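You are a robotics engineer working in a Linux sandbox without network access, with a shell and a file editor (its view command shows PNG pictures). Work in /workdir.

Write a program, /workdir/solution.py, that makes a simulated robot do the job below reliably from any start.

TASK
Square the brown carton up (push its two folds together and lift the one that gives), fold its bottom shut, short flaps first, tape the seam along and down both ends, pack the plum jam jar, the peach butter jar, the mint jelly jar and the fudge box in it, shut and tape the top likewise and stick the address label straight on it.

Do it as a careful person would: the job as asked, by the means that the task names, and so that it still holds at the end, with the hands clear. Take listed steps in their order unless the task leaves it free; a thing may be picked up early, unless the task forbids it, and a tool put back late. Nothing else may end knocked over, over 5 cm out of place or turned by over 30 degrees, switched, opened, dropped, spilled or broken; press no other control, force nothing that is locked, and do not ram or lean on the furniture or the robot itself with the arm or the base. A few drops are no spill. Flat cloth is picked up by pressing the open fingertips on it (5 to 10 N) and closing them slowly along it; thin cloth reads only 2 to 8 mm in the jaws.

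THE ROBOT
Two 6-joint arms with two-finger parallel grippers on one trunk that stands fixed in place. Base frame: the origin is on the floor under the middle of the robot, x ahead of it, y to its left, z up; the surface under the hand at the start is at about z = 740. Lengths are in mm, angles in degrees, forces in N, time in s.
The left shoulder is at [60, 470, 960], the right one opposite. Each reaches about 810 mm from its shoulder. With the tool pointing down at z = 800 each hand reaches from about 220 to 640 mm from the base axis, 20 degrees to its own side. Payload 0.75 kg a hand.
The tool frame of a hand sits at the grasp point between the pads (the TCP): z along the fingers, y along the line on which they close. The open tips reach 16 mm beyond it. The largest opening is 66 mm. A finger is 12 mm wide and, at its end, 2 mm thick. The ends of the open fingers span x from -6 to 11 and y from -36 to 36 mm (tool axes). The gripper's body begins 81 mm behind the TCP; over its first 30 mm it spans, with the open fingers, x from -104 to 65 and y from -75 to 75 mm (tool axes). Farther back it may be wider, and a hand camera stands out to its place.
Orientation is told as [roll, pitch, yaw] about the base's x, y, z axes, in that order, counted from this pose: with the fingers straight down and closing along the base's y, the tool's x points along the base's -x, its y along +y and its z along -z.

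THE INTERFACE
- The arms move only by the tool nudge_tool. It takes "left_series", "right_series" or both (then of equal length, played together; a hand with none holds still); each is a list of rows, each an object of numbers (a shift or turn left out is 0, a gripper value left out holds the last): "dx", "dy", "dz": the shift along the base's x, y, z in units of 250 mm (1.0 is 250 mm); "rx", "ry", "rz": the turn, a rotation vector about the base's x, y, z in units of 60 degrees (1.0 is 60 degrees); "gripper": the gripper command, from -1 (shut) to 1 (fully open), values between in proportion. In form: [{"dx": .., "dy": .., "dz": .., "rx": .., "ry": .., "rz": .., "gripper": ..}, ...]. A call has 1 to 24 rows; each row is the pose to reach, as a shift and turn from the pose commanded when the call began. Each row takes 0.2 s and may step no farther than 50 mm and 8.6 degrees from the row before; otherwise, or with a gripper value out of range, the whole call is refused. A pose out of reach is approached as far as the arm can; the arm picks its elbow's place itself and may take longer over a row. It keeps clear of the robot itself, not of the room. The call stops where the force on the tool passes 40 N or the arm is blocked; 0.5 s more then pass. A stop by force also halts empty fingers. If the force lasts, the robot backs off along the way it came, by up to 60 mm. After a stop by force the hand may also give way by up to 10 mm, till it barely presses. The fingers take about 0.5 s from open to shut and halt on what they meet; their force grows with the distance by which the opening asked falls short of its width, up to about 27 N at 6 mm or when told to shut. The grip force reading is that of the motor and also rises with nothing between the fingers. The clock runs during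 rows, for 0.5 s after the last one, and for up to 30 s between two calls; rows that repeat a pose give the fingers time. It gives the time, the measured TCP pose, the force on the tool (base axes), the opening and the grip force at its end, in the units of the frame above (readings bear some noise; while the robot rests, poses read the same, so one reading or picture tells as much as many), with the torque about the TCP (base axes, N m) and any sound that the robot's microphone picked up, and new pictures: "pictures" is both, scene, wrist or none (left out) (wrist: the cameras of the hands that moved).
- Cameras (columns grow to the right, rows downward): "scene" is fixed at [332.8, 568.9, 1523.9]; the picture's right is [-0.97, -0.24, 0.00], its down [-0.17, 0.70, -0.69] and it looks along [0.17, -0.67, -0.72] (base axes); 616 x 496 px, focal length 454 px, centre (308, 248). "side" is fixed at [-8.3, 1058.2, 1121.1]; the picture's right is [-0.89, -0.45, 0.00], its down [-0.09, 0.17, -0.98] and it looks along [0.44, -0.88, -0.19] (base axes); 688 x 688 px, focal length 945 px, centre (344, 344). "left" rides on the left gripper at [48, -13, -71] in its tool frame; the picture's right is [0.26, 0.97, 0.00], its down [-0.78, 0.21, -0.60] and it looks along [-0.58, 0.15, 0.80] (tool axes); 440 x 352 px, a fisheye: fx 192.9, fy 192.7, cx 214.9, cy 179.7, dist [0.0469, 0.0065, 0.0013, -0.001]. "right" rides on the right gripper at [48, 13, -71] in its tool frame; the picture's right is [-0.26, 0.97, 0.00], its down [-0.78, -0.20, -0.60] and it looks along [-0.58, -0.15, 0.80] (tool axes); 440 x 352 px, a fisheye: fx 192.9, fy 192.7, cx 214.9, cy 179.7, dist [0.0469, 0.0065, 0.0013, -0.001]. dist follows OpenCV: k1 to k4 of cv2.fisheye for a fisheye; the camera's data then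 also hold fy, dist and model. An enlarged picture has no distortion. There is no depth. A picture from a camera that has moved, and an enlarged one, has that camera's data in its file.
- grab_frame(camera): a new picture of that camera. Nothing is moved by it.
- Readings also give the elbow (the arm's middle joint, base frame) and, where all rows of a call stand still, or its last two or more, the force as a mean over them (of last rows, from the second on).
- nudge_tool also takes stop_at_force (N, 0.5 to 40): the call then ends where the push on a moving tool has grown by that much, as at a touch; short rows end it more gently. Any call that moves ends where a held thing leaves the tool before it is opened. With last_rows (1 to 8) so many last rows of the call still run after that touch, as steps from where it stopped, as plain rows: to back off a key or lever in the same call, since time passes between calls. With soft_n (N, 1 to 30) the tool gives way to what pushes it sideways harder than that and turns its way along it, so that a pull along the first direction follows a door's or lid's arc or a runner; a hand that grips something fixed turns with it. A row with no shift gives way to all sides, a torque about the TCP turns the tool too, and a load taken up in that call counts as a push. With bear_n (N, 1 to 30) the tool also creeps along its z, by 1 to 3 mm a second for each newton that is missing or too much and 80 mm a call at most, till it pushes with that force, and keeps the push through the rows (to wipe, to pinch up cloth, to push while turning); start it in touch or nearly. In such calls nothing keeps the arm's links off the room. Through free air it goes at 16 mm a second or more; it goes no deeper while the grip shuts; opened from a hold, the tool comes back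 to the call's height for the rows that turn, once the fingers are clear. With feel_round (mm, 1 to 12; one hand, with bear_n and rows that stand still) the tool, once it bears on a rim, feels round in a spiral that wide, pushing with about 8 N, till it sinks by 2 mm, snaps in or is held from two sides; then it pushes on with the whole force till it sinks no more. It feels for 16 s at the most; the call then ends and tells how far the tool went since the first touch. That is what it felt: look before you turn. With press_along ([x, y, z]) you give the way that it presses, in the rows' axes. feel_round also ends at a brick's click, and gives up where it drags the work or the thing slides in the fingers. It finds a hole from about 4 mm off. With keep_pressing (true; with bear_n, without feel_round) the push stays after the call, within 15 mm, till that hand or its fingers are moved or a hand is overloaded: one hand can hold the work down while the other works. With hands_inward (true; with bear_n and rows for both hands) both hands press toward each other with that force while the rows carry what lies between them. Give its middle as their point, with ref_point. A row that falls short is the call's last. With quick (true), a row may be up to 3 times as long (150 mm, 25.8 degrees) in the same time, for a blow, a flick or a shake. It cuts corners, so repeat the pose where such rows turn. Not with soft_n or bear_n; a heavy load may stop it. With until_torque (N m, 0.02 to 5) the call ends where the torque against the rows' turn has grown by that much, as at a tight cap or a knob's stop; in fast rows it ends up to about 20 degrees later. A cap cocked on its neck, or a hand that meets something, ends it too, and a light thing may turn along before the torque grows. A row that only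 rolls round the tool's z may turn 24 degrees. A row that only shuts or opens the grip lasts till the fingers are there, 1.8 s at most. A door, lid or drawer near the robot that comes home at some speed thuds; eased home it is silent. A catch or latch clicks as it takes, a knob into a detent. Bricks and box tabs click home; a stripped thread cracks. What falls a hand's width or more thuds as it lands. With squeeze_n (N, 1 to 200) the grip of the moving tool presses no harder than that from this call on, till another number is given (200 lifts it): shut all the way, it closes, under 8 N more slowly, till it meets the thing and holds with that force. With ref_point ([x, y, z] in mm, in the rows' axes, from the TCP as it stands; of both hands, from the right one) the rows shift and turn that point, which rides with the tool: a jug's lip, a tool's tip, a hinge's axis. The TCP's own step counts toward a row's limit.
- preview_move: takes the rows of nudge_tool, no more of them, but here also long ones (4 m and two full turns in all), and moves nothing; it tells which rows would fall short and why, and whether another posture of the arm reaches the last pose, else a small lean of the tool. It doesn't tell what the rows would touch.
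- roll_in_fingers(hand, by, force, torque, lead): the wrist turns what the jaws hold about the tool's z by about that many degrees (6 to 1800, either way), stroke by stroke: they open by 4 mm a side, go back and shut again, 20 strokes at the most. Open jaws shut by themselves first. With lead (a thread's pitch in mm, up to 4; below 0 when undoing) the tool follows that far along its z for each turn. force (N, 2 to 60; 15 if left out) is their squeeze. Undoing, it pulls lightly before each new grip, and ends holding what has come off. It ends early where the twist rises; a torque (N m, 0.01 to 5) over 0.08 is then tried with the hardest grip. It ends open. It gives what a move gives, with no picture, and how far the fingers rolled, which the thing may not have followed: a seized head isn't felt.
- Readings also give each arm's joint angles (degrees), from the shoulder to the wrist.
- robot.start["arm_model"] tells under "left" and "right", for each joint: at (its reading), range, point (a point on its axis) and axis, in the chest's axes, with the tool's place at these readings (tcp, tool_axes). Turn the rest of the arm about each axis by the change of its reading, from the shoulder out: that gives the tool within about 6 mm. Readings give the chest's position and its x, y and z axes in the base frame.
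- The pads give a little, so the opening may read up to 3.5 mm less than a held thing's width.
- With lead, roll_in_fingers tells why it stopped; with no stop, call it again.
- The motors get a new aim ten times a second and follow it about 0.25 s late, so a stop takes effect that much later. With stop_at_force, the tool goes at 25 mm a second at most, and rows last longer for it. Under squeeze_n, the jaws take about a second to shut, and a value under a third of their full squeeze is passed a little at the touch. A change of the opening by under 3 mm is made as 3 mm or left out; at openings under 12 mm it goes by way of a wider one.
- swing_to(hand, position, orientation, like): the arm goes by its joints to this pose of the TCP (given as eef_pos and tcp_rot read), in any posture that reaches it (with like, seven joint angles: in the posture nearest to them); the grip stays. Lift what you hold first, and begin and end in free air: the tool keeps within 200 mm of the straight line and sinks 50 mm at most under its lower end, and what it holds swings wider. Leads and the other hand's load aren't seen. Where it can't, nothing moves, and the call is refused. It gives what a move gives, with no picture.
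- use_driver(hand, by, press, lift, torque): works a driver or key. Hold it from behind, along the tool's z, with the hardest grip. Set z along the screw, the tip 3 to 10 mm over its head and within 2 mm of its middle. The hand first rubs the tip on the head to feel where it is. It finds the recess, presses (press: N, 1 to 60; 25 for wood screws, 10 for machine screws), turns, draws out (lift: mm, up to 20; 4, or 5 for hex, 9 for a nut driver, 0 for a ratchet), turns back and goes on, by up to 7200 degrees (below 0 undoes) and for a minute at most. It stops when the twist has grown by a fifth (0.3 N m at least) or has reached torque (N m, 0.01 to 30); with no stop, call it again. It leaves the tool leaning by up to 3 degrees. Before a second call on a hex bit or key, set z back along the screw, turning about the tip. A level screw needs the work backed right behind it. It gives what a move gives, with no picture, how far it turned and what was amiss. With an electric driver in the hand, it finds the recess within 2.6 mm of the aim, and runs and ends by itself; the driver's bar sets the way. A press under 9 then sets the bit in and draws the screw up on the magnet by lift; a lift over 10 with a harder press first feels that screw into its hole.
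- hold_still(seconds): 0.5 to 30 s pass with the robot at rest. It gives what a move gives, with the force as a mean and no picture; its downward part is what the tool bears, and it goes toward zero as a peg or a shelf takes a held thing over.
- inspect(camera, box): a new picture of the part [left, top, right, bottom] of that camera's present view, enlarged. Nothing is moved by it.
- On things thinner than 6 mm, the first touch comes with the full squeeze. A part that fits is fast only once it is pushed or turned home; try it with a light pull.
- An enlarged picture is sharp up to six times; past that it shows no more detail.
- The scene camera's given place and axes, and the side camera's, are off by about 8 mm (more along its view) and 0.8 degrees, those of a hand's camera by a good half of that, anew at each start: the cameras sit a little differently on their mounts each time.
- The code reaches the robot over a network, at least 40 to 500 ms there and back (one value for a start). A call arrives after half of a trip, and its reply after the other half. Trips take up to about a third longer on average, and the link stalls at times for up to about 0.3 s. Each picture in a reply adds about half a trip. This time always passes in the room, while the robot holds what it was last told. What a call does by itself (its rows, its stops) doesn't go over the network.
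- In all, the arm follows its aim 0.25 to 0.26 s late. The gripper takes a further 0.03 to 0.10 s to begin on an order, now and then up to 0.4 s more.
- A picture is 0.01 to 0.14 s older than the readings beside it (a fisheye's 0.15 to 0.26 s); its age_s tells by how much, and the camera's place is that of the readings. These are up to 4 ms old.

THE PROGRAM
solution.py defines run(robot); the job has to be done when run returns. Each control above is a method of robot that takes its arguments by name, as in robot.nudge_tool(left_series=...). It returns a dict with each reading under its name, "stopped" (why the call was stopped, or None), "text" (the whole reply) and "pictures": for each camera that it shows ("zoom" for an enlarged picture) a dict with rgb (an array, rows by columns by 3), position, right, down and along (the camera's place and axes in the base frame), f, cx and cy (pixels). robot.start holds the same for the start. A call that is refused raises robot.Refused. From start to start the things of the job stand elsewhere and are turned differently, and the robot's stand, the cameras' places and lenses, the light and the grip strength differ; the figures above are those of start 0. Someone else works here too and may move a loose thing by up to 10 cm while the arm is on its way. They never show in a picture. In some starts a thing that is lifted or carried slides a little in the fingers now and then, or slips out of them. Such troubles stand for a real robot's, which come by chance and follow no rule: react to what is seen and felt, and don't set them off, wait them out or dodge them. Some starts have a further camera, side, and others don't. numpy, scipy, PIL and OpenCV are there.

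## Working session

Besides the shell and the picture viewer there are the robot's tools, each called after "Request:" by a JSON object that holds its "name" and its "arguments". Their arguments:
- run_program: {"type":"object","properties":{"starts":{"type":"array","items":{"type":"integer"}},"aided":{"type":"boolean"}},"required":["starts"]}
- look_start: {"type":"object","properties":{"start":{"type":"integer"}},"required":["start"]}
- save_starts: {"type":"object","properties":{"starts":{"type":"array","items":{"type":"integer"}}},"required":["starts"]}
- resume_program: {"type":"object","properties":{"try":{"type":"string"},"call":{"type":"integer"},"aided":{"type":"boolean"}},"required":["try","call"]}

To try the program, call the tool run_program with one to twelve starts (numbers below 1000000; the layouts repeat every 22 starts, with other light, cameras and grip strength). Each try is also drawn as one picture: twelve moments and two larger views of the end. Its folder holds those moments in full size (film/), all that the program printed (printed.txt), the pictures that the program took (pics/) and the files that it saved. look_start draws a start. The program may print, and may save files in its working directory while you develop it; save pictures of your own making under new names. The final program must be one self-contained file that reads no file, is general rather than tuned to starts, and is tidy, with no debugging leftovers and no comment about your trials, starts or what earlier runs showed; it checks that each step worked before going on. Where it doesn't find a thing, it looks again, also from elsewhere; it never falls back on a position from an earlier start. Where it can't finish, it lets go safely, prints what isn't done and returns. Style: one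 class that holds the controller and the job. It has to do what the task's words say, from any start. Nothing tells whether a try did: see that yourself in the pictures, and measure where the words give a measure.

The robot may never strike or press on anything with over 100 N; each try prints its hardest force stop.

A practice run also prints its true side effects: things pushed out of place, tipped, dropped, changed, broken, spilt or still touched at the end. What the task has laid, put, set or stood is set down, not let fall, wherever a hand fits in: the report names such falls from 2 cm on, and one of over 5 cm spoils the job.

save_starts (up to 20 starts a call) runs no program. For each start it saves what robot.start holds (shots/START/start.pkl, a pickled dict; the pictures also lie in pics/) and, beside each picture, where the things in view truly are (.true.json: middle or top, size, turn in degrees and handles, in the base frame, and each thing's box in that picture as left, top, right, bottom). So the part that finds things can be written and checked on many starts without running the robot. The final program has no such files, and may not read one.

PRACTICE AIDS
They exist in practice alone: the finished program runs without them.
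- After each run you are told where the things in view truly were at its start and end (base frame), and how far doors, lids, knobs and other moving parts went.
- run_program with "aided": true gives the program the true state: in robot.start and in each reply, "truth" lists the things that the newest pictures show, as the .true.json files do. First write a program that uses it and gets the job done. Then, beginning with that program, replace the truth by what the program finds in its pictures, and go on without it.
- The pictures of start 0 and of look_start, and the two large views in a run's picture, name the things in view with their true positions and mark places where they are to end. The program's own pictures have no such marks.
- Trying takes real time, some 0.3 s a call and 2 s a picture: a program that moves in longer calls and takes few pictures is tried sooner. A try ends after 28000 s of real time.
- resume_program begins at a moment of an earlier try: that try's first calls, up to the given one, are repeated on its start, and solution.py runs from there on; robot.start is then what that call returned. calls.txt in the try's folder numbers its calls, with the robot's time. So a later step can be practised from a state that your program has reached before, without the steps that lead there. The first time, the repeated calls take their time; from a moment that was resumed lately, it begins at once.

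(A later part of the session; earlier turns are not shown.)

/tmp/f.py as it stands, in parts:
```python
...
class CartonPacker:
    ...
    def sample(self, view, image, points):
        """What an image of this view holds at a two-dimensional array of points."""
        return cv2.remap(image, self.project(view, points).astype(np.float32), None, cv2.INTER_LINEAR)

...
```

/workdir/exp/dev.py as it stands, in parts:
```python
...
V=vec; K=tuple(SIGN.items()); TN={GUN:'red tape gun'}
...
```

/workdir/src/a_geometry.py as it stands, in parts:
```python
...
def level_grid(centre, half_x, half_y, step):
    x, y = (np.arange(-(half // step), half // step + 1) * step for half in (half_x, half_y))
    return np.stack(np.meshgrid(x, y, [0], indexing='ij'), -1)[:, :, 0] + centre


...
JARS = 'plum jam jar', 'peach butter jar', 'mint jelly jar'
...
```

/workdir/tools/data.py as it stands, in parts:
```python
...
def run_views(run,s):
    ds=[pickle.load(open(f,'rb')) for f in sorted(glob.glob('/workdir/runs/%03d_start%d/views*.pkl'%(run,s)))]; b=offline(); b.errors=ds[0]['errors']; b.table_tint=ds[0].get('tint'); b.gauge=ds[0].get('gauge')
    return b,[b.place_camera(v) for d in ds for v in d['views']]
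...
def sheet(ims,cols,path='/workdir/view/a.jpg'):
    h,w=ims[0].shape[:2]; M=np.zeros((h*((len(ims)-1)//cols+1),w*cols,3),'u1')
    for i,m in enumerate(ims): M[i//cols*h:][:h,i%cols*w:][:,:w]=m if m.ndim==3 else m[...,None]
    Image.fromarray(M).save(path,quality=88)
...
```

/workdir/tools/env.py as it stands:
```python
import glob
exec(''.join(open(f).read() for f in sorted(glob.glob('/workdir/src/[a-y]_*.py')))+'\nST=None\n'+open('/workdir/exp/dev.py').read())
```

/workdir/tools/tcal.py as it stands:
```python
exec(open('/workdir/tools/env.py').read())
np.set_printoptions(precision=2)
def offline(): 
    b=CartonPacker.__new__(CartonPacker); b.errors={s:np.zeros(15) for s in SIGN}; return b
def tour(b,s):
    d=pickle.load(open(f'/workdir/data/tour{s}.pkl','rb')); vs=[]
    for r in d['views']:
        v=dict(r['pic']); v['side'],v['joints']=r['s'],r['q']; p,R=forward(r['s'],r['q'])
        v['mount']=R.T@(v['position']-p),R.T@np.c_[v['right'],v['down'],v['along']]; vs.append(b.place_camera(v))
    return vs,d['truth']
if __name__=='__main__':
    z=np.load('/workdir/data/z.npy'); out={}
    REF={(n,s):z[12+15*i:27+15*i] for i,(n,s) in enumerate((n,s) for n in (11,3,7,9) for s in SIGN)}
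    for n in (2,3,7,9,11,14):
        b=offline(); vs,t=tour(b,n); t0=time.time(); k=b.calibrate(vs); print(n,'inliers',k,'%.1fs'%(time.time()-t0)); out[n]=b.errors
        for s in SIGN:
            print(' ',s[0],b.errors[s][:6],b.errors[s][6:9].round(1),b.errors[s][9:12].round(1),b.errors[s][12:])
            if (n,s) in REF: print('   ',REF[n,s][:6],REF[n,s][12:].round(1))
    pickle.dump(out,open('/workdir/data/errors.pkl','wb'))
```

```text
truly, parts that move: brown carton back bottom flap turns from 90 (shut) to 0 (open) degrees: 0 at the start, -0.1 to 90.6 on the way, 90 at the end; brown carton back wall turns from 90 (shut) to 0 (open) degrees: 178 at the start, 45 to 178 on the way, 91.2 at the end; brown carton back top flap turns from 90 (shut) to 0 (open) degrees: 0 at the start, -1.9 to 90.6 on the way, 90 at the end; brown carton front bottom flap turns from 90 (shut) to 0 (open) degrees: 0 at the start, 0 to 91 on the way, 90 at the end; brown carton left bottom flap turns from 90 (shut) to 0 (open) degrees: 0 at the start, 0 to 164.3 on the way, 89.7 at the end; brown carton left wall turns from 90 (shut) to 0 (open) degrees: 2 at the start, 2 to 135 on the way, 88.8 at the end; brown carton front top flap turns from 90 (shut) to 0 (open) degrees: 0 at the start, -0.3 to 90.3 on the way, 90.2 at the end; brown carton left top flap turns from 90 (shut) to 0 (open) degrees: 0 at the start, 0 to 96.4 on the way, 89.8 at the end
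through label 951

start 165: the program ran to its end; ended at 1046 s after 648 calls; force stops 0; side effects: none; picture: runs/088_start165/film.png
truly, at the start (base frame, mm): brown carton middle [384.0, 72.0, 742.0], turned -79.0 degrees; plum jam jar middle [597.0, 365.0, 773.0], turned -34.0 degrees; brown carton inside top [343.0, 65.0, 816.0], turned -79.0 degrees; peach butter jar middle [431.0, 476.0, 773.0], turned -103.0 degrees; mint jelly jar middle [459.0, -510.0, 773.0], turned 74.0 degrees; fudge box middle [681.0, -314.0, 760.0], turned 71.0 degrees; address label middle [359.0, 278.0, 815.0], turned -85.0 degrees; brown carton back bottom flap middle [327.0, -86.0, 751.0], turned to 0.0 degrees (shut 90.0, open 0.0); brown carton right bottom flap middle [336.0, -112.0, 744.0], turned to -0.0 degrees (shut 90.0, open 0.0); brown carton back wall middle [411.0, -70.0, 751.0], turned to 178.0 degrees (shut 90.0, open 0.0); brown carton back top flap middle [494.0, -54.0, 751.0], turned to 0.0 degrees (shut 90.0, open 0.0); brown carton front bottom flap middle [301.0, 57.0, 742.0], turned to 0.0 degrees (shut 90.0, open 0.0); brown carton right top flap middle [496.0, -82.0, 744.0], turned to -0.0 degrees (shut 90.0, open 0.0); brown carton left bottom flap middle [299.0, 85.0, 748.0], turned to 0.0 degrees (shut 90.0, open 0.0); brown carton left wall middle [379.0, 100.0, 748.0], turned to 2.0 degrees (shut 90.0, open 0.0); brown carton front top flap middle [468.0, 88.0, 742.0], turned to 0.0 degrees (shut 90.0, open 0.0)
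truly, at the end (base frame, mm): brown carton middle [374.0, -69.0, 790.0], turned 155.0 degrees; plum jam jar middle [340.0, -11.0, 780.0], turned -161.0 degrees; brown carton inside top [406.0, -2.0, 748.0], turned 155.0 degrees; peach butter jar middle [443.0, -61.0, 780.0], turned 130.0 degrees; mint jelly jar middle [368.0, 59.0, 780.0], turned -116.0 degrees; fudge box middle [419.0, 17.0, 763.0], turned 66.0 degrees; address label middle [416.0, 28.0, 840.0], turned -115.0 degrees; brown carton right top flap middle [346.0, 26.0, 834.0], turned to 89.8 degrees (shut 90.0, open 0.0); brown carton front top flap middle [390.0, -36.0, 838.0], turned to 90.2 degrees (shut 90.0, open 0.0); brown carton back top flap middle [420.0, 33.0, 838.0], turned to 90.2 degrees (shut 90.0, open 0.0); brown carton right wall middle [313.0, 42.0, 790.0], turned to 89.2 degrees (shut 90.0, open 0.0); brown carton left top flap middle [463.0, -30.0, 834.0], turned to 89.8 degrees (shut 90.0, open 0.0); brown carton back wall middle [436.0, 66.0, 790.0], turned to 90.8 degrees (shut 90.0, open 0.0); label feeder middle [385.0, 280.0, 777.0], turned -85.0 degrees; brown carton left wall middle [497.0, -45.0, 790.0], turned to 89.2 degrees (shut 90.0, open 0.0); brown carton back bottom flap middle [420.0, 33.0, 742.0], turned to 90.0 degrees (shut 90.0, open 0.0)
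truly, parts that move: brown carton back bottom flap turns from 90 (shut) to 0 (open) degrees: 0 at the start, -1.5 to 90.8 on the way, 90 at the end; brown carton right bottom flap turns from 90 (shut) to 0 (open) degrees: -0 at the start, -0 to 172 on the way, 89.7 at the end; brown carton back wall turns from 90 (shut) to 0 (open) degrees: 178 at the start, 45 to 178 on the way, 90.8 at the end; brown carton back top flap turns from 90 (shut) to 0 (open) degrees: 0 at the start, -0.2 to 90.6 on the way, 90.2 at the end; brown carton front bottom flap turns from 90 (shut) to 0 (open) degrees: 0 at the start, -1.5 to 91.4 on the way, 90 at the end; brown carton right top flap turns from 90 (shut) to 0 (open) degrees: -0 at the start, -0 to 94 on the way, 89.8 at the end; brown carton left bottom flap turns from 90 (shut) to 0 (open) degrees: 0 at the start, -3.2 to 172 on the way, 89.7 at the end; brown carton left wall turns from 90 (shut) to 0 (open) degrees: 2 at the start, 2 to 135 on the way, 89.2 at the end
through label 1046

start 167: the program ran to its end; ended at 1670 s after 1132 calls; force stops 0; side effects: none; picture: runs/088_start167/film.png
truly, at the start (base frame, mm): brown carton middle [501.0, 161.0, 742.0], turned -92.0 degrees; plum jam jar middle [507.0, 366.0, 773.0], turned -42.0 degrees; brown carton inside top [459.0, 162.0, 816.0], turned -92.0 degrees; peach butter jar middle [634.0, 317.0, 773.0], turned -69.0 degrees; mint jelly jar middle [664.0, -345.0, 773.0], turned -157.0 degrees; fudge box middle [563.0, -383.0, 760.0], turned 175.0 degrees; address label middle [365.0, 430.0, 815.0], turned -90.0 degrees; brown carton back bottom flap middle [412.0, 19.0, 751.0], turned to 0.0 degrees (shut 90.0, open 0.0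); brown carton back wall middle [497.0, 16.0, 751.0], turned to 178.0 degrees (shut 90.0, open 0.0); red tape gun middle [439.0, -213.0, 769.0], turned 6.0 degrees; brown carton left bottom flap middle [421.0, 191.0, 748.0], turned to 0.0 degrees (shut 90.0, open 0.0); brown carton front bottom flap middle [416.0, 163.0, 742.0], turned to 0.0 degrees (shut 90.0, open 0.0); brown carton back top flap middle [582.0, 13.0, 751.0], turned to 0.0 degrees (shut 90.0, open 0.0); brown carton left wall middle [502.0, 188.0, 748.0], turned to 2.0 degrees (shut 90.0, open 0.0); label feeder middle [391.0, 430.0, 777.0], turned -90.0 degrees; brown carton left top flap middle [583.0, 186.0, 748.0], turned to 0.0 degrees (shut 90.0, open 0.0)
truly, at the end (base frame, mm): brown carton middle [374.0, -79.0, 790.0], turned 157.0 degrees; plum jam jar middle [337.0, -24.0, 781.0], turned -147.0 degrees; brown carton inside top [404.0, -11.0, 748.0], turned 157.0 degrees; peach butter jar middle [628.0, 376.0, 766.0], turned 15.0 degrees; mint jelly jar middle [664.0, -345.0, 773.0], turned -157.0 degrees; fudge box middle [563.0, -383.0, 760.0], turned 175.0 degrees; address label middle [365.0, 430.0, 815.0], turned -90.0 degrees; brown carton front top flap middle [374.0, -80.0, 875.0], turned to -1.0 degrees (shut 90.0, open 0.0); label feeder middle [391.0, 430.0, 777.0], turned -90.0 degrees; brown carton right top flap middle [311.0, 29.0, 871.0], turned to 0.0 degrees (shut 90.0, open 0.0); brown carton left top flap middle [498.0, -51.0, 871.0], turned to 0.1 degrees (shut 90.0, open 0.0); brown carton back top flap middle [435.0, 56.0, 875.0], turned to 1.4 degrees (shut 90.0, open 0.0); red tape gun middle [444.0, -212.0, 769.0], turned 4.0 degrees; brown carton right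 wall middle [311.0, 29.0, 790.0], turned to 90.7 degrees (shut 90.0, open 0.0); brown carton left wall middle [498.0, -51.0, 790.0], turned to 90.7 degrees (shut 90.0, open 0.0); brown carton front bottom flap middle [389.0, -45.0, 742.0], turned to 90.5 degrees (shut 90.0, open 0.0)
truly, parts that move: brown carton back bottom flap turns from 90 (shut) to 0 (open) degrees: 0 at the start, 0 to 90.9 on the way, 90.5 at the end; brown carton back wall turns from 90 (shut) to 0 (open) degrees: 178 at the start, 45 to 178 on the way, 89.3 at the end; brown carton left bottom flap turns from 90 (shut) to 0 (open) degrees: 0 at the start, -0.5 to 167.5 on the way, 97.1 at the end; brown carton front bottom flap turns from 90 (shut) to 0 (open) degrees: 0 at the start, 0 to 91.3 on the way, 90.5 at the end; brown carton back top flap turns from 90 (shut) to 0 (open) degrees: 0 at the start, -0.6 to 2.7 on the way, 1.4 at the end; brown carton left wall turns from 90 (shut) to 0 (open) degrees: 2 at the start, 2 to 135 on the way, 90.7 at the end; brown carton left top flap turns from 90 (shut) to 0 (open) degrees: 0 at the start, 0 to 0.1 on the way, 0.1 at the end; brown carton front top flap turns from 90 (shut) to 0 (open) degrees: 0 at the start, -1 to 3.2 on the way, -1 at the end
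FAILED in peach Unfinished('the peach butter jar could not be got at')

start 168: the program ran to its end; ended at 1038 s after 687 calls; force stops 0; side effects: none; picture: runs/088_start168/film.png
truly, at the start (base frame, mm): plum jam jar middle [642.0, 171.0, 773.0], turned -117.0 degrees; brown carton inside top [400.0, -19.0, 816.0], turned 20.0 degrees; peach butter jar middle [588.0, 284.0, 773.0], turned 141.0 degrees; mint jelly jar middle [664.0, -423.0, 773.0], turned -89.0 degrees; fudge box middle [474.0, -163.0, 760.0], turned 59.0 degrees; address label middle [354.0, 247.0, 815.0], turned -72.0 degrees; brown carton left bottom flap middle [387.0, -65.0, 748.0], turned to 0.0 degrees (shut 90.0, open 0.0); brown carton front bottom flap middle [415.0, -59.0, 742.0], turned to 0.0 degrees (shut 90.0, open 0.0); brown carton left wall middle [360.0, 11.0, 748.0], turned to 2.0 degrees (shut 90.0, open 0.0); brown carton left top flap middle [332.0, 88.0, 748.0], turned to 0.0 degrees (shut 90.0, open 0.0); red tape gun middle [439.0, -313.0, 769.0], turned 6.0 degrees; brown carton front top flap middle [357.0, 101.0, 742.0], turned to 0.0 degrees (shut 90.0, open 0.0); brown carton back bottom flap middle [551.0, -10.0, 751.0], turned to 0.0 degrees (shut 90.0, open 0.0); brown carton back wall middle [522.0, 70.0, 751.0], turned to 178.0 degrees (shut 90.0, open 0.0); brown carton back top flap middle [493.0, 150.0, 751.0], turned to 0.0 degrees (shut 90.0, open 0.0); brown carton right top flap middle [521.0, 155.0, 744.0], turned to -0.0 degrees (shut 90.0, open 0.0)
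truly, at the end (base frame, mm): brown carton middle [375.0, -89.0, 790.0], turned 155.0 degrees; plum jam jar middle [343.0, -36.0, 780.0], turned 63.0 degrees; brown carton inside top [406.0, -22.0, 748.0], turned 155.0 degrees; peach butter jar middle [442.0, -78.0, 780.0], turned 69.0 degrees; mint jelly jar middle [369.0, 38.0, 780.0], turned 33.0 degrees; fudge box middle [422.0, -3.0, 765.0], turned 65.0 degrees; address label middle [416.0, 5.0, 840.0], turned -115.0 degrees; brown carton front top flap middle [390.0, -56.0, 838.0], turned to 90.1 degrees (shut 90.0, open 0.0); brown carton right top flap middle [347.0, 7.0, 834.0], turned to 89.8 degrees (shut 90.0, open 0.0); brown carton back top flap middle [420.0, 13.0, 838.0], turned to 89.7 degrees (shut 90.0, open 0.0); brown carton left top flap middle [463.0, -50.0, 834.0], turned to 89.8 degrees (shut 90.0, open 0.0); brown carton right wall middle [313.0, 22.0, 790.0], turned to 88.8 degrees (shut 90.0, open 0.0); brown carton back wall middle [436.0, 46.0, 790.0], turned to 91.2 degrees (shut 90.0, open 0.0); label feeder middle [379.0, 255.0, 777.0], turned -72.0 degrees; brown carton left wall middle [497.0, -65.0, 790.0], turned to 88.8 degrees (shut 90.0, open 0.0); brown carton front bottom flap middle [390.0, -56.0, 742.0], turned to 90.0 degrees (shut 90.0, open 0.0)
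truly, parts that move: brown carton left bottom flap turns from 90 (shut) to 0 (open) degrees: 0 at the start, 0 to 164.2 on the way, 89.7 at the end; brown carton front bottom flap turns from 90 (shut) to 0 (open) degrees: 0 at the start, 0 to 91.1 on the way, 90 at the end; brown carton left wall turns from 90 (shut) to 0 (open) degrees: 2 at the start, 2 to 135 on the way, 88.8 at the end; brown carton left top flap turns from 90 (shut) to 0 (open) degrees: 0 at the start, 0 to 100.1 on the way, 89.8 at the end; brown carton front top flap turns from 90 (shut) to 0 (open) degrees: 0 at the start, -1.1 to 90.4 on the way, 90.1 at the end; brown carton back bottom flap turns from 90 (shut) to 0 (open) degrees: 0 at the start, -0.2 to 90.5 on the way, 90 at the end; brown carton back wall turns from 90 (shut) to 0 (open) degrees: 178 at the start, 45 to 178 on the way, 91.2 at the end; brown carton back top flap turns from 90 (shut) to 0 (open) degrees: 0 at the start, -0.6 to 90.3 on the way, 89.7 at the end
through label 1038

start 169: the program ran to its end; ended at 1042 s after 628 calls; force stops 0; side effects: none; picture: runs/088_start169/film.png
truly, at the start (base frame, mm): brown carton middle [475.0, -2.0, 742.0], turned -109.0 degrees; plum jam jar middle [561.0, 210.0, 773.0], turned 69.0 degrees; brown carton inside top [435.0, 12.0, 816.0], turned -109.0 degrees; peach butter jar middle [651.0, -87.0, 773.0], turned -65.0 degrees; mint jelly jar middle [329.0, -549.0, 773.0], turned -86.0 degrees; fudge box middle [643.0, -213.0, 760.0], turned 41.0 degrees; address label middle [326.0, 241.0, 815.0], turned -86.0 degrees; brown carton right bottom flap middle [343.0, -139.0, 744.0], turned to -0.0 degrees (shut 90.0, open 0.0); brown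 carton back bottom flap middle [348.0, -112.0, 751.0], turned to 0.0 degrees (shut 90.0, open 0.0); brown carton back wall middle [429.0, -139.0, 751.0], turned to 178.0 degrees (shut 90.0, open 0.0); brown carton left bottom flap middle [407.0, 50.0, 748.0], turned to 0.0 degrees (shut 90.0, open 0.0); brown carton back top flap middle [510.0, -166.0, 751.0], turned to 0.0 degrees (shut 90.0, open 0.0); label feeder middle [352.0, 243.0, 777.0], turned -86.0 degrees; brown carton front bottom flap middle [394.0, 25.0, 742.0], turned to 0.0 degrees (shut 90.0, open 0.0); red tape gun middle [439.0, -413.0, 769.0], turned 6.0 degrees; brown carton left wall middle [484.0, 25.0, 748.0], turned to 2.0 degrees (shut 90.0, open 0.0)
truly, at the end (base frame, mm): brown carton middle [378.0, -99.0, 790.0], turned 156.0 degrees; plum jam jar middle [342.0, -46.0, 780.0], turned -86.0 degrees; brown carton inside top [409.0, -32.0, 748.0], turned 156.0 degrees; peach butter jar middle [363.0, 30.0, 780.0], turned 59.0 degrees; mint jelly jar middle [487.0, -24.0, 780.0], turned -151.0 degrees; fudge box middle [419.0, -11.0, 763.0], turned 65.0 degrees; address label middle [418.0, -3.0, 840.0], turned -114.0 degrees; brown carton right top flap middle [348.0, -3.0, 834.0], turned to 89.8 degrees (shut 90.0, open 0.0); brown carton front top flap middle [393.0, -66.0, 838.0], turned to 90.2 degrees (shut 90.0, open 0.0); brown carton back top flap middle [421.0, 4.0, 838.0], turned to 90.2 degrees (shut 90.0, open 0.0); brown carton left top flap middle [466.0, -58.0, 834.0], turned to 89.8 degrees (shut 90.0, open 0.0); brown carton right wall middle [314.0, 11.0, 790.0], turned to 88.5 degrees (shut 90.0, open 0.0); label feeder middle [353.0, 243.0, 777.0], turned -85.0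 degrees; brown carton back wall middle [436.0, 38.0, 790.0], turned to 91.5 degrees (shut 90.0, open 0.0); brown carton left wall middle [500.0, -73.0, 790.0], turned to 88.5 degrees (shut 90.0, open 0.0); brown carton right bottom flap middle [348.0, -3.0, 745.0], turned to 89.7 degrees (shut 90.0, open 0.0)
truly, parts that move: brown carton right bottom flap turns from 90 (shut) to 0 (open) degrees: -0 at the start, -1.6 to 170.4 on the way, 89.7 at the end; brown carton back bottom flap turns from 90 (shut) to 0 (open) degrees: 0 at the start, -0.2 to 90.4 on the way, 90 at the end; brown carton back wall turns from 90 (shut) to 0 (open) degrees: 178 at the start, 45 to 178 on the way, 91.5 at the end; brown carton left bottom flap turns from 90 (shut) to 0 (open) degrees: 0 at the start, -0.7 to 168.5 on the way, 89.7 at the end; brown carton back top flap turns from 90 (shut) to 0 (open) degrees: 0 at the start, -1.4 to 90.3 on the way, 90.2 at the end; brown carton front bottom flap turns from 90 (shut) to 0 (open) degrees: 0 at the start, 0 to 90.9 on the way, 90 at the end; brown carton left wall turns from 90 (shut) to 0 (open) degrees: 2 at the start, 2 to 135 on the way, 88.5 at the end; brown carton left top flap turns from 90 (shut) to 0 (open) degrees: 0 at the start, -0.1 to 93.9 on the way, 89.8 at the end
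through label 1042

start 171: the program ran to its end; ended at 1143 s after 597 calls; force stops 0; side effects: none; picture: runs/088_start171/film.png
truly, at the start (base frame, mm): brown carton middle [416.0, -11.0, 742.0], turned -99.0 degrees; plum jam jar middle [640.0, 378.0, 773.0], turned 106.0 degrees; brown carton inside top [374.0, -4.0, 816.0], turned -99.0 degrees; peach butter jar middle [503.0, 162.0, 773.0], turned 83.0 degrees; mint jelly jar middle [651.0, -199.0, 773.0], turned 123.0 degrees; fudge box middle [685.0, -422.0, 760.0], turned 43.0 degrees; address label middle [403.0, 290.0, 815.0], turned -95.0 degrees; brown carton back bottom flap middle [308.0, -140.0, 751.0], turned to 0.0 degrees (shut 90.0, open 0.0); brown carton back wall middle [392.0, -154.0, 751.0], turned to 178.0 degrees (shut 90.0, open 0.0); brown carton left bottom flap middle [340.0, 29.0, 748.0], turned to 0.0 degrees (shut 90.0, open 0.0); brown carton front bottom flap middle [332.0, 3.0, 742.0], turned to 0.0 degrees (shut 90.0, open 0.0); label feeder middle [429.0, 288.0, 777.0], turned -95.0 degrees; brown carton left wall middle [420.0, 16.0, 748.0], turned to 2.0 degrees (shut 90.0, open 0.0); brown carton back top flap middle [476.0, -168.0, 751.0], turned to 0.0 degrees (shut 90.0, open 0.0); brown carton right top flap middle [468.0, -195.0, 744.0], turned to -0.0 degrees (shut 90.0, open 0.0); brown carton front top flap middle [499.0, -25.0, 742.0], turned to 0.0 degrees (shut 90.0, open 0.0)
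truly, at the end (base frame, mm): brown carton middle [380.0, -75.0, 790.0], turned 155.0 degrees; plum jam jar middle [343.0, -20.0, 780.0], turned -55.0 degrees; brown carton inside top [412.0, -8.0, 748.0], turned 155.0 degrees; peach butter jar middle [452.0, -70.0, 780.0], turned 154.0 degrees; mint jelly jar middle [375.0, 53.0, 780.0], turned -157.0 degrees; fudge box middle [424.0, 9.0, 763.0], turned 66.0 degrees; address label middle [425.0, 17.0, 840.0], turned -115.0 degrees; brown carton right top flap middle [352.0, 21.0, 834.0], turned to 89.8 degrees (shut 90.0, open 0.0); brown carton front top flap middle [396.0, -42.0, 838.0], turned to 90.1 degrees (shut 90.0, open 0.0); brown carton back top flap middle [425.0, 27.0, 838.0], turned to 90.1 degrees (shut 90.0, open 0.0); brown carton right wall middle [318.0, 36.0, 790.0], turned to 88.6 degrees (shut 90.0, open 0.0); brown carton left top flap middle [469.0, -35.0, 834.0], turned to 89.8 degrees (shut 90.0, open 0.0); brown carton back wall middle [441.0, 61.0, 790.0], turned to 91.4 degrees (shut 90.0, open 0.0); label feeder middle [429.0, 288.0, 777.0], turned -95.0 degrees; brown carton left wall middle [503.0, -50.0, 790.0], turned to 88.6 degrees (shut 90.0, open 0.0); brown carton front bottom flap middle [396.0, -42.0, 742.0], turned to 90.0 degrees (shut 90.0, open 0.0)
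truly, parts that move: brown carton back bottom flap turns from 90 (shut) to 0 (open) degrees: 0 at the start, -0.5 to 90.7 on the way, 90 at the end; brown carton back wall turns from 90 (shut) to 0 (open) degrees: 178 at the start, 45 to 178 on the way, 91.4 at the end; brown carton left bottom flap turns from 90 (shut) to 0 (open) degrees: 0 at the start, 0 to 168.4 on the way, 89.7 at the end; brown carton front bottom flap turns from 90 (shut) to 0 (open) degrees: 0 at the start, 0 to 91.1 on the way, 90 at the end; brown carton left wall turns from 90 (shut) to 0 (open) degrees: 2 at the start, 2 to 135 on the way, 88.6 at the end; brown carton back top flap turns from 90 (shut) to 0 (open) degrees: 0 at the start, -2.6 to 90.5 on the way, 90.1 at the end; brown carton right top flap turns from 90 (shut) to 0 (open) degrees: -0 at the start, -0 to 98.7 on the way, 89.8 at the end; brown carton front top flap turns from 90 (shut) to 0 (open) degrees: 0 at the start, -1.2 to 90.3 on the way, 90.1 at the end
through label 1142

start 173: the program ran to its end; ended at 1186 s after 630 calls; force stops 0; side effects: none; picture: runs/088_start173/film.png
truly, at the start (base frame, mm): brown carton middle [401.0, 107.0, 742.0], turned -75.0 degrees; plum jam jar middle [608.0, 142.0, 773.0], turned 15.0 degrees; brown carton inside top [361.0, 96.0, 816.0], turned -75.0 degrees; peach butter jar middle [497.0, 286.0, 773.0], turned -42.0 degrees; mint jelly jar middle [686.0, -239.0, 773.0], turned 56.0 degrees; fudge box middle [423.0, -390.0, 760.0], turned 13.0 degrees; address label middle [453.0, 482.0, 815.0], turned -127.0 degrees; brown carton left top flap middle [473.0, 155.0, 748.0], turned to 0.0 degrees (shut 90.0, open 0.0); brown carton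 left wall middle [394.0, 134.0, 748.0], turned to 2.0 degrees (shut 90.0, open 0.0); brown carton front top flap middle [484.0, 129.0, 742.0], turned to 0.0 degrees (shut 90.0, open 0.0); brown carton left bottom flap middle [316.0, 113.0, 748.0], turned to 0.0 degrees (shut 90.0, open 0.0); brown carton back bottom flap middle [357.0, -55.0, 751.0], turned to 0.0 degrees (shut 90.0, open 0.0); brown carton front bottom flap middle [319.0, 85.0, 742.0], turned to 0.0 degrees (shut 90.0, open 0.0); label feeder middle [473.0, 466.0, 777.0], turned -127.0 degrees; brown carton back wall middle [439.0, -33.0, 751.0], turned to 178.0 degrees (shut 90.0, open 0.0); brown carton back top flap middle [521.0, -11.0, 751.0], turned to 0.0 degrees (shut 90.0, open 0.0)
truly, at the end (base frame, mm): brown carton middle [385.0, -72.0, 790.0], turned 155.0 degrees; plum jam jar middle [352.0, -16.0, 780.0], turned -114.0 degrees; brown carton inside top [416.0, -5.0, 748.0], turned 155.0 degrees; peach butter jar middle [449.0, -58.0, 780.0], turned -117.0 degrees; mint jelly jar middle [374.0, 53.0, 780.0], turned 151.0 degrees; fudge box middle [429.0, 16.0, 765.0], turned -114.0 degrees; address label middle [430.0, 21.0, 840.0], turned -114.0 degrees; brown carton front top flap middle [401.0, -39.0, 838.0], turned to 90.2 degrees (shut 90.0, open 0.0); brown carton right top flap middle [356.0, 24.0, 834.0], turned to 89.9 degrees (shut 90.0, open 0.0); brown carton back top flap middle [429.0, 31.0, 838.0], turned to 90.3 degrees (shut 90.0, open 0.0); brown carton left top flap middle [473.0, -32.0, 834.0], turned to 89.9 degrees (shut 90.0, open 0.0); brown carton right wall middle [322.0, 39.0, 790.0], turned to 88.4 degrees (shut 90.0, open 0.0); brown carton back wall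 middle [444.0, 64.0, 790.0], turned to 91.6 degrees (shut 90.0, open 0.0); red tape gun middle [441.0, -211.0, 769.0], turned -4.0 degrees; brown carton left wall middle [507.0, -47.0, 790.0], turned to 88.4 degrees (shut 90.0, open 0.0); brown carton front bottom flap middle [401.0, -39.0, 742.0], turned to 90.0 degrees (shut 90.0, open 0.0)
truly, parts that move: brown carton left top flap turns from 90 (shut) to 0 (open) degrees: 0 at the start, 0 to 95 on the way, 89.9 at the end; brown carton left wall turns from 90 (shut) to 0 (open) degrees: 2 at the start, 2 to 135 on the way, 88.4 at the end; brown carton front top flap turns from 90 (shut) to 0 (open) degrees: 0 at the start, -0.1 to 90.4 on the way, 90.2 at the end; brown carton left bottom flap turns from 90 (shut) to 0 (open) degrees: 0 at the start, -1.2 to 165.4 on the way, 89.7 at the end; brown carton back bottom flap turns from 90 (shut) to 0 (open) degrees: 0 at the start, -0.4 to 90.8 on the way, 90 at the end; brown carton front bottom flap turns from 90 (shut) to 0 (open) degrees: 0 at the start, 0 to 91.1 on the way, 90 at the end; brown carton back wall turns from 90 (shut) to 0 (open) degrees: 178 at the start, 45 to 178 on the way, 91.6 at the end; brown carton back top flap turns from 90 (shut) to 0 (open) degrees: 0 at the start, -2.9 to 90.5 on the way, 90.3 at the end
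through label 1185
```

```bash
cd /workdir; ./st 88 | cut -c1-420; python3 tools/tapeview.py 88 154 156 157 159 161 165; ./lg 88 167 peach 130 | head -40
```

```text
154 L0 THROUGH 1011 dr1 ga1 cr1 se1 | bottom:blocked; taped 5 8; taped 5 8; stuck 0.73 [-1.7 30. 0. ] -3.552713678
156 L2 THROUGH 930 dr1 ga1 cr1 se1 | taped 4 7; tip1:blocked; plum:blocked; fudge:blocked; taped 5 8; stuck 0.74 [-3.3 35.3 0. ] -1.5
157 L3 THROUGH 1208 dr2 ga2 cr1 se1 | taped 4 7; fudge:blocked; taped 4 7; stuck 0.68 [ 2.2 29.9 0. ] 3.552713678
159 L5 THROUGH 1243 dr1 ga1 cr1 se1 | bottom:blocked; bottom:the tape would not take; taped 5 8; peach:the peach butter jar did not get to its place; peach:stopped in row 4 (left hand): the held thing left the tool; the co; top:blocked; taped 4 7; stuck 0.65 [ 2.1 28.6 0. ] 3.552713678
161 L7 THROUGH 1077 dr2 ga2 cr1 se1 | bottom:the tape would not take; taped 4 6; tip1:blocked; taped 4 7; stuck 0.73 [ 2.1 34.4 0. ] -1.50000000
164 L10 THROUGH 951 dr1 ga1 cr1 se1 | taped 4 7; taped 4 7; stuck 0.75 [ 0.4 27.7 0. ] 3.552713678
165 L11 THROUGH 1046 dr3 ga2 cr1 se1 | taped 5 8; taped 5 8; stuck 0.73 [-3.6 33.6 0. ] -7.10542735
167 L13 peach 830 se49 dr1 ga1 cr1 | lane:thud; lane:stopped in row 1 (left hand): the held thing left the tool; the co; lane:the peach butter jar could not be got at; taped 4 7; tip1:blocked; peach:the peach butter jar could not be got at; peach:the peach butter jar could not be got at; peach:the peach butter jar could not be got at; peach:the peach butter jar could not be got at; peach:the peach butter jar could no
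168 L14 THROUGH 1038 se2 dr4 ga1 cr1 | taped 5 8; taped 5 8; stuck 0.74 [-1.4 30.4 0. ] 0.0
169 L15 THROUGH 1042 dr1 ga1 cr1 se1 | open:blocked; taped 5 8; taped 5 8; stuck 0.75 [-1.6 31. 0. ] 7.1054273576
171 L17 THROUGH 1142 dr1 ga1 cr1 se1 | taped 5 8; taped 5 8; stuck 0.75 [ 2.9 29. 0. ] 0.0
173 L19 THROUGH 1185 dr1 ga1 cr1 se1 | taped 5 8; fudge:blocked; taped 5 8; stuck 0.72 [ 3.6 30.3 0. ] 1.500000000
== peach 830
! carton upright [403.7 -5.7 -22.6 0.6] [3. -3. 1. 3.] 0.83
err [-0.3 0.9] -0.3 true [1. 1. -1. 0. 0.] plum[-56 -38 -59]1
! seen peach butter jar 0.48 [-6. 6. 0.] 0
err [-23.8 -1. ]
! seen peach butter jar 0.3 [-15. 8. 0.] 0
! searched peach butter jar 0.54 [6. -6. 0.] 0
err [-17.8 -7. ]
! seen peach butter jar 0.48 [-5. 6. 0.] 0
err [-22.8 -1. ]
! seen peach butter jar 0.28 [-17. 9. 0.] 0
! searched peach butter jar 0.53 [5. -6. 0.] 0
err [-17.8 -7. ]
! seen peach butter jar 0.48 [-5. 6. 0.] 0
err [-22.8 -1. ]
! seen peach butter jar 0.31 [-15. 8. 0.] 0
! searched peach butter jar 0.53 [5. -6. 0.] 0
err [-17.8 -7. ]
! seen peach butter jar 0.48 [-5. 6. 0.] 0
err [-22.8 -1. ]
! seen peach butter jar 0.29 [-16. 9. 0.] 0
! searched peach butter jar 0.53 [5. -6. 0.] 0
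err [-17.8 -7. ]
! seen peach butter jar 0.48 [-5. 6. 0.] 0
err [-22.8 -1. ]
! seen peach butter jar 0.28 [-16. 9. 0.] 0
! searched peach butter jar 0.53 [5. -6. 0.] 0
err [-17.8 -7. ]
! seen peach butter jar 0.48 [-6. 6. 0.] 0
err [-23.8 -1. ]
! seen peach butter jar 0.31 [-13. 8. 0.] 0
! searched peach butter jar 0.52 [6. -6. 0.] 0
err [-17.8 -7. ]
! MISHAP the peach butter jar could not be got at
! carton upright [403.4 -6. -22.7 0.9] [3. -3. 1. 2.] 0.83
err [-0.4 0.4] -0.5 true [1. 1. -1. 0. 0.] plum[-56 -38 -59]1
! seen peach butter jar 0.48 [-5. 6. 0.] 0
err [-22.8 -1. ]
! seen peach butter jar 0.28 [-17. 9. 0.] 0
! searched peach butter jar 0.53 [5. -6. 0.] 0
```

View /workdir/view/a.jpg

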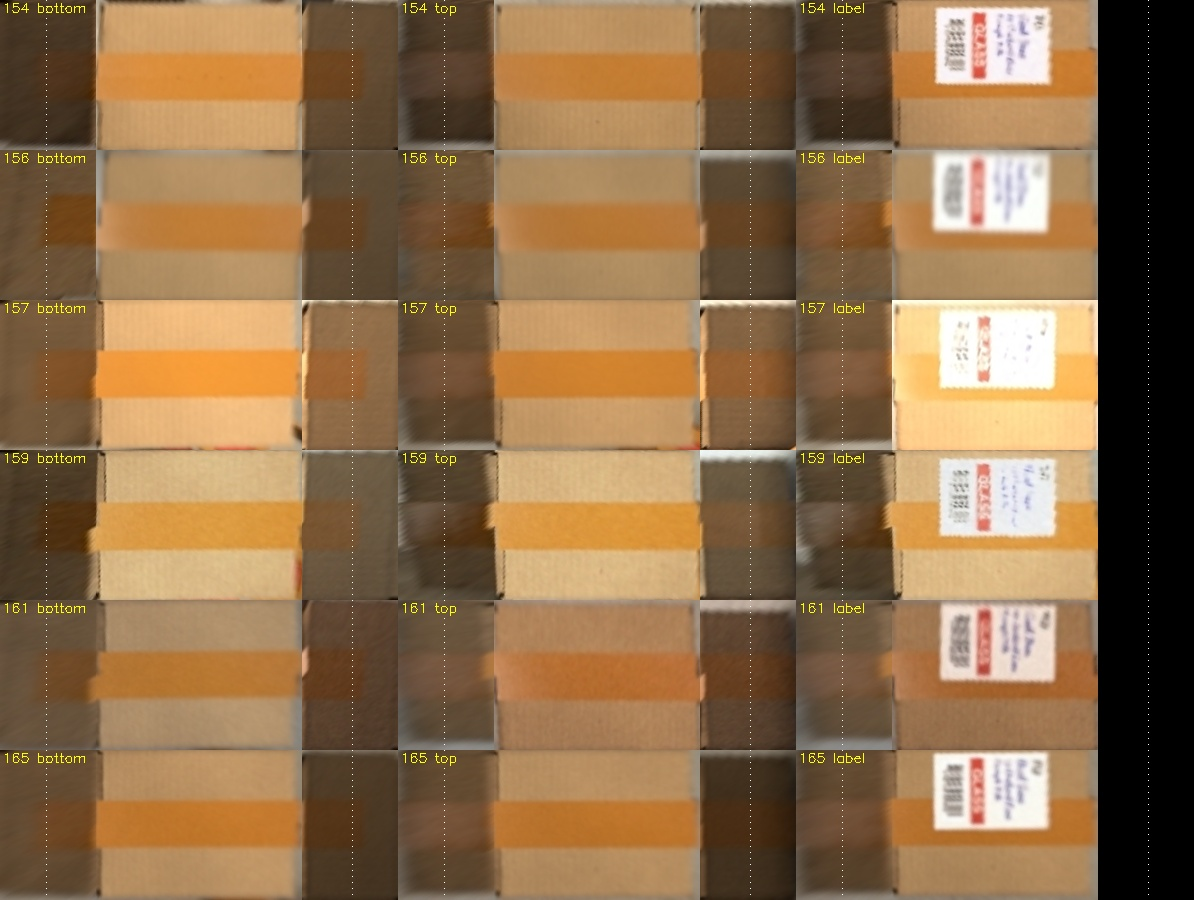

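```bash
cd /workdir && ./lg 88 167 lane 170 | head -22; echo ....; ./lg 88 159 peach 170 | head -24; echo ....; ./lg 86 153 mint 170 | head -18; echo ...; ./lg 86 148 lane 150 | head -24;  grep -l "left the tool" runs/0[78]*/log.txt | while read f; do grep -H "left the tool" $f | grep -v -E "crease|MISHAP" | cut -c1-150; done
```

```text
== lane 124
! seen plum jam jar 0.53 [1. -3. 0.] 0
err [0.1 -2.5]
! seen plum jam jar 0.27 [15. 0. 0.] 0
! searched plum jam jar 0.64 [-13. -46. 0.] 0
err [-0.5 1.7]
! seen plum jam jar 0.52 [-1. -2. 0.] 0
err [-1.5 -0.3]
! seen plum jam jar 0.43 [2. 2. 0.] 0
err [-1.5 -0.3]
picked plum jam jar 30.0 0 | l e[3 1 0] F[-4 2 0] o51 | r e[1 1 8] F[1 0 -1] o66
! aside plum jam jar [600. 440. 740.]
down | l e[-1 0 -3] F[1 0 1] o51 | r e[1 1 8] F[0 0 0] o66
! seen peach butter jar 0.58 [1. 2. 0.] 0
err [0.5 1.9]
! seen peach butter jar 0.52 [0. 0. 0.] 0
err [0.5 1.9]
picked peach butter jar 0.0 0 | l e[1 1 -1] F[0 0 0] o51 | r e[1 1 8] F[0 0 -1] o66
! aside peach butter jar [600. 560. 740.]
! carry_over:1381 ['heard: thud', 'stopped in row 1 (left hand): the held thing left the tool; the commanded pose is now the measured one']
! MISHAP stopped in row 1 (left hand): the held thing left the tool; the commanded pose is now the measured one
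! seen peach butter jar 0.22 [-11. -9. 0.] 0
....
== peach 739
! carton upright [406.7 38.6 -22.7 -1.5] [4. -2. -1. 2.] 0.86
err [0.7 0.7] 0.4 true [-3. 1. -1. 0. 0.] plum[-55 -35 -59]1
! seen peach butter jar 0.55 [-2. 3. 66.] -60
err [0.4 3.1]
! seen peach butter jar 0.48 [1. 3. 0.] 0
err [0.4 3.1]
picked peach butter jar 60.0 0 | l e[1 0 1] F[-4 0 2] o51 | r e[2 1 3] F[0 0 -1] o66
in | l e[-1 2 -2] F[1 -1 0] o49 | r e[2 1 3] F[-1 0 0] o66
down | l e[4 -4 25] F[-4 6 18] o49 | r e[2 2 3] F[0 -1 0] o66
! MISHAP the peach butter jar did not get to its place
! carton upright [406.4 36.5 -22.3 -1.5] [3. -2. -1. 1.] 0.85
err [1.3 -1.3] 0.8 true [-3. 1. -2. 0. -2.] plum[-55 -35 -60]
! seen peach butter jar 0.57 [7. -3. 0.] 0
err [0.4 3.1]
! seen peach butter jar 0.48 [0. 3. 0.] 0
err [0.4 3.1]
picked peach butter jar 60.0 0 | l e[1 -1 0] F[-7 1 2] o51 | r e[0 1 -5] F[-1 -1 -1] o66
! carry_over:1381 ['stopped in row 4 (left hand): the held thing left the tool; the commanded pose is now the measured one']
! MISHAP stopped in row 4 (left hand): the held thing left the tool; the commanded pose is now the measured one
! carton upright [406.6 36.7 -22.2 -1.5] [3. -1. -1. 0.] 0.85
err [1.3 -1. ] 0.9 true [-3. 1. -2. 0. -2.] plum[-55 -35 -60]
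! seen peach butter jar 0.57 [0. -6. 0.] 0
err [0.4 2.1]
....
== mint 683
! carton upright [403.1 -11.4 -22.7 -1.5] [0. -1. 1. 3.] 0.84
err [0.8 -1.6] 1.5 true [-2. 1. -2. -0. 0.] plum[-60 -41 -60] peac[62 -41 -60]
! seen mint jelly jar 0.61 [-1. 3. 0.] 0
err [-0.3 1.4]
! seen mint jelly jar 0.53 [-3. 3. 0.] 0
err [-0.3 1.4]
picked mint jelly jar -30.0 0 | l e[-1 1 0] F[2 -2 1] o66 | r e[2 0 1] F[-2 -1 3] o50
! carry_over:1379 ['stopped in row 4 (right hand): the held thing left the tool; the commanded pose is now the measured one']
! MISHAP stopped in row 4 (right hand): the held thing left the tool; the commanded pose is now the measured one
! carton upright [403.3 -11.6 -22.4 -1.4] [9. -1. 1. 1.] 0.87
err [1. -1.7] 1.8 true [-2. 1. -2. -0. 0.] plum[-60 -41 -60] peac[62 -41 -60]
! seen mint jelly jar 0.61 [-1. -3. 0.] 0
err [-0.3 0.4]
! seen mint jelly jar 0.53 [-3. 3. 0.] 0
err [-0.3 0.4]
picked mint jelly jar -30.0 0 | l e[0 -1 -4] F[0 1 0] o66 | r e[0 0 1] F[-4 -1 5] o50
in | l e[0 -1 -5] F[0 0 1] o66 | r e[1 -1 2] F[-1 1 -1] o50
...
== lane 97
! seen peach butter jar 0.52 [0. -1. 0.] 0
err [-0.1 0. ]
! seen peach butter jar 0.49 [-4. 0. 0.] 0
err [-0.1 0. ]
picked peach butter jar 0.0 0 | l e[2 2 0] F[-1 2 0] o51 | r e[2 2 6] F[1 1 1] o66
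! aside peach butter jar [600. 560. 740.]
down | l e[-1 1 0] F[1 0 0] o51 | r e[1 2 7] F[1 0 0] o66
! seen fudge box 0.88 [0. 0. 0.] 0.0
err [-0.2 -1. ] -1
! seen fudge box 0.88 [0. 0. 0.] 0.0
err [-0.2 -1. ] -1
picked fudge box 18.5 0 | l e[1 3 4] F[1 0 -1] o66 | r e[0 2 -1] F[-4 -1 0] o0
! MISHAP the fudge box was not gripped
! seen fudge box 0.1 [-18. 18. 0.] 0.0
! searched fudge box 0.79 [8. 93. 0.] -1.5
err [0.8 -1. ] -1
! seen fudge box 0.83 [0. 1. 0.] 1.5
err [0.8 -0. ] 0
! seen fudge box 0.89 [-3. -1. 0.] 0.0
err [0.8 -0. ] 0
picked fudge box 17.0 16 | l e[1 1 0] F[-2 -1 0] o66 | r e[2 0 -1] F[-6 -5 4] o44
! aside fudge box [600. -460. 740.]
down | l e[1 2 -2] F[1 -1 0] o66 | r e[-1 -3 -1] F[-4 0 1] o44
runs/076_start2/log.txt:! pick:883 ['stopped in row 2 (right hand): the held thing left the tool; the commanded pose is now the measured one']
runs/082_start18/log.txt:! run:1857 ['stopped in row 3 (left hand): the held thing left the tool; the commanded pose is now the measured one']
runs/082_start18/log.txt:! run:1857 ['stopped in row 3 (right hand): the held thing left the tool; the commanded pose is now the measured one']
runs/082_start18/log.txt:! run:1862 ['stopped in row 3 (left hand): the held thing left the tool; the commanded pose is now the measured one']
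runs/082_start18/log.txt:! run:1862 ['stopped in row 3 (left hand): the held thing left the tool; the commanded pose is now the measured one']
runs/082_start18/log.txt:! run:1862 ['stopped in row 2 (left hand): the held thing left the tool; the commanded pose is now the measured one']
runs/086_start134/log.txt:! start_strip:1764 ['heard: thud', 'stopped in row 7 (right hand): the held thing left the tool; the commanded pose is now t
runs/086_start153/log.txt:! carry_over:1379 ['stopped in row 4 (right hand): the held thing left the tool; the commanded pose is now the measured one'
runs/088_start159/log.txt:! carry_over:1381 ['stopped in row 4 (left hand): the held thing left the tool; the commanded pose is now the measured one']
runs/088_start167/log.txt:! carry_over:1381 ['heard: thud', 'stopped in row 1 (left hand): the held thing left the tool; the commanded pose is now the
```

```bash
cd /workdir && for s in 159 161; do ./lg 88 $s bottom 110 | grep -E -B16 -m1 'would not take' ; done
```

```text
! seen tape gun 0.57 [0. 0. 0.] 0.0
! seen tape gun 0.58 [-3.3 0. 0. ] 0.0
err [1.1 0.9] 1
[150 55 84] p-0.6 e [-2 3 -10] F-5
! grip [46.5 -1. -2.5] [0.8 -2. -0.8] 0.7
[145 -45 84] p-0.4 e [-2 0 -7] F-2
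! blocked ['right']
[116 -45 84] p-0.2 e [-1 0 -12] F-7
[110 -45 84 20] p6.4 e [15 -4 -10] F-6
[110 -32 84 20] p5.9 e [13 -3 -14] F-9
[110 -20 84 20] p6.1 e [13 -3 -14] F-8 r
[110 -6 84 20] p6.1 e [12 -2 -13] F-8 r
[116 -6 84] p-0.7 e [-2 1 -9] F-4 r
! grip [40.4 -0.4 -0.1] [-0.3 -4.3 -3.3] 0.79
[116 26 86] p-0.6 e [0 2 -12] F-6 r
[160 100 50] p-1.7 e [0 -1 2] F-4 rs
! MISHAP the tape would not take
[145 -45 84] p-0.6 e [2 1 -13] F-3
[116 -45 84] p-0.4 e [1 -1 2] F-6
[110 -45 84 20] p6.0 e [12 -5 5] F-7 r
[110 -32 84 20] p5.2 e [12 -5 2] F-8 rr
[110 -32 84 24] p6.9 e [12 -5 4] F-7 rr
[110 -20 84 24] p6.5 e [11 -6 3] F-8 rr
[110 -6 84 24] p6.0 e [12 -5 1] F-9 rrr
[116 -6 84] p-0.7 e [1 -3 7] F-4 rrr
! grip [23. 1.1 -0.2] [-0.3 -2.7 -0.8] 0.85
[116 26 86] p-0.8 e [-1 0 2] F-7 rrr
[92 24 88] p-0.1 e [1 -1 3] F-4 rrr
[84 4 88] p-0.6 e [2 -2 8] F1 rrr
[76 -10 88] p-0.6 e [4 -3 17] F6 rrr
[55 -15 88] p-0.1 e [1 -4 23] F1 rrr
[55 55 86] p-0.6 e [1 -1 2] F-6 rrr
[160 100 50] p-1.6 e [0 -2 2] F-5 rrrs
! MISHAP the tape would not take
```

```bash
cd /workdir; cat > /tmp/t.py <<'E'
exec(open('/workdir/tools/env.py').read()); exec(open('/workdir/tools/data.py').read())
b,vs=run_views(88,167)
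vs=[v for v in vs if v['step']=='lane' and v['time']>200][:4]
ims=[]
for v in vs:
    t=v['truth'].get(JARS[1]); print(v['by'],t and (t['centre'],t['yaw'],t['tilt']))
    ims.append(v['rgb'])
c=V(628,376,766)
for v in vs:
    g=level_grid(c,88,110,.5)[:352,:440]; ims.append(b.sample(v,v['rgb'],g))
sheet(ims,4)
E
python3 /tmp/t.py
```

```text
still_there ([634.0, 317.0, 773.0], -69.0, 0)
still_there ([628.0, 376.0, 766.0], 15.0, 90)
search ([628.0, 376.0, 766.0], 15.0, 90)
still_there ([628.0, 376.0, 766.0], 15.0, 90)
```

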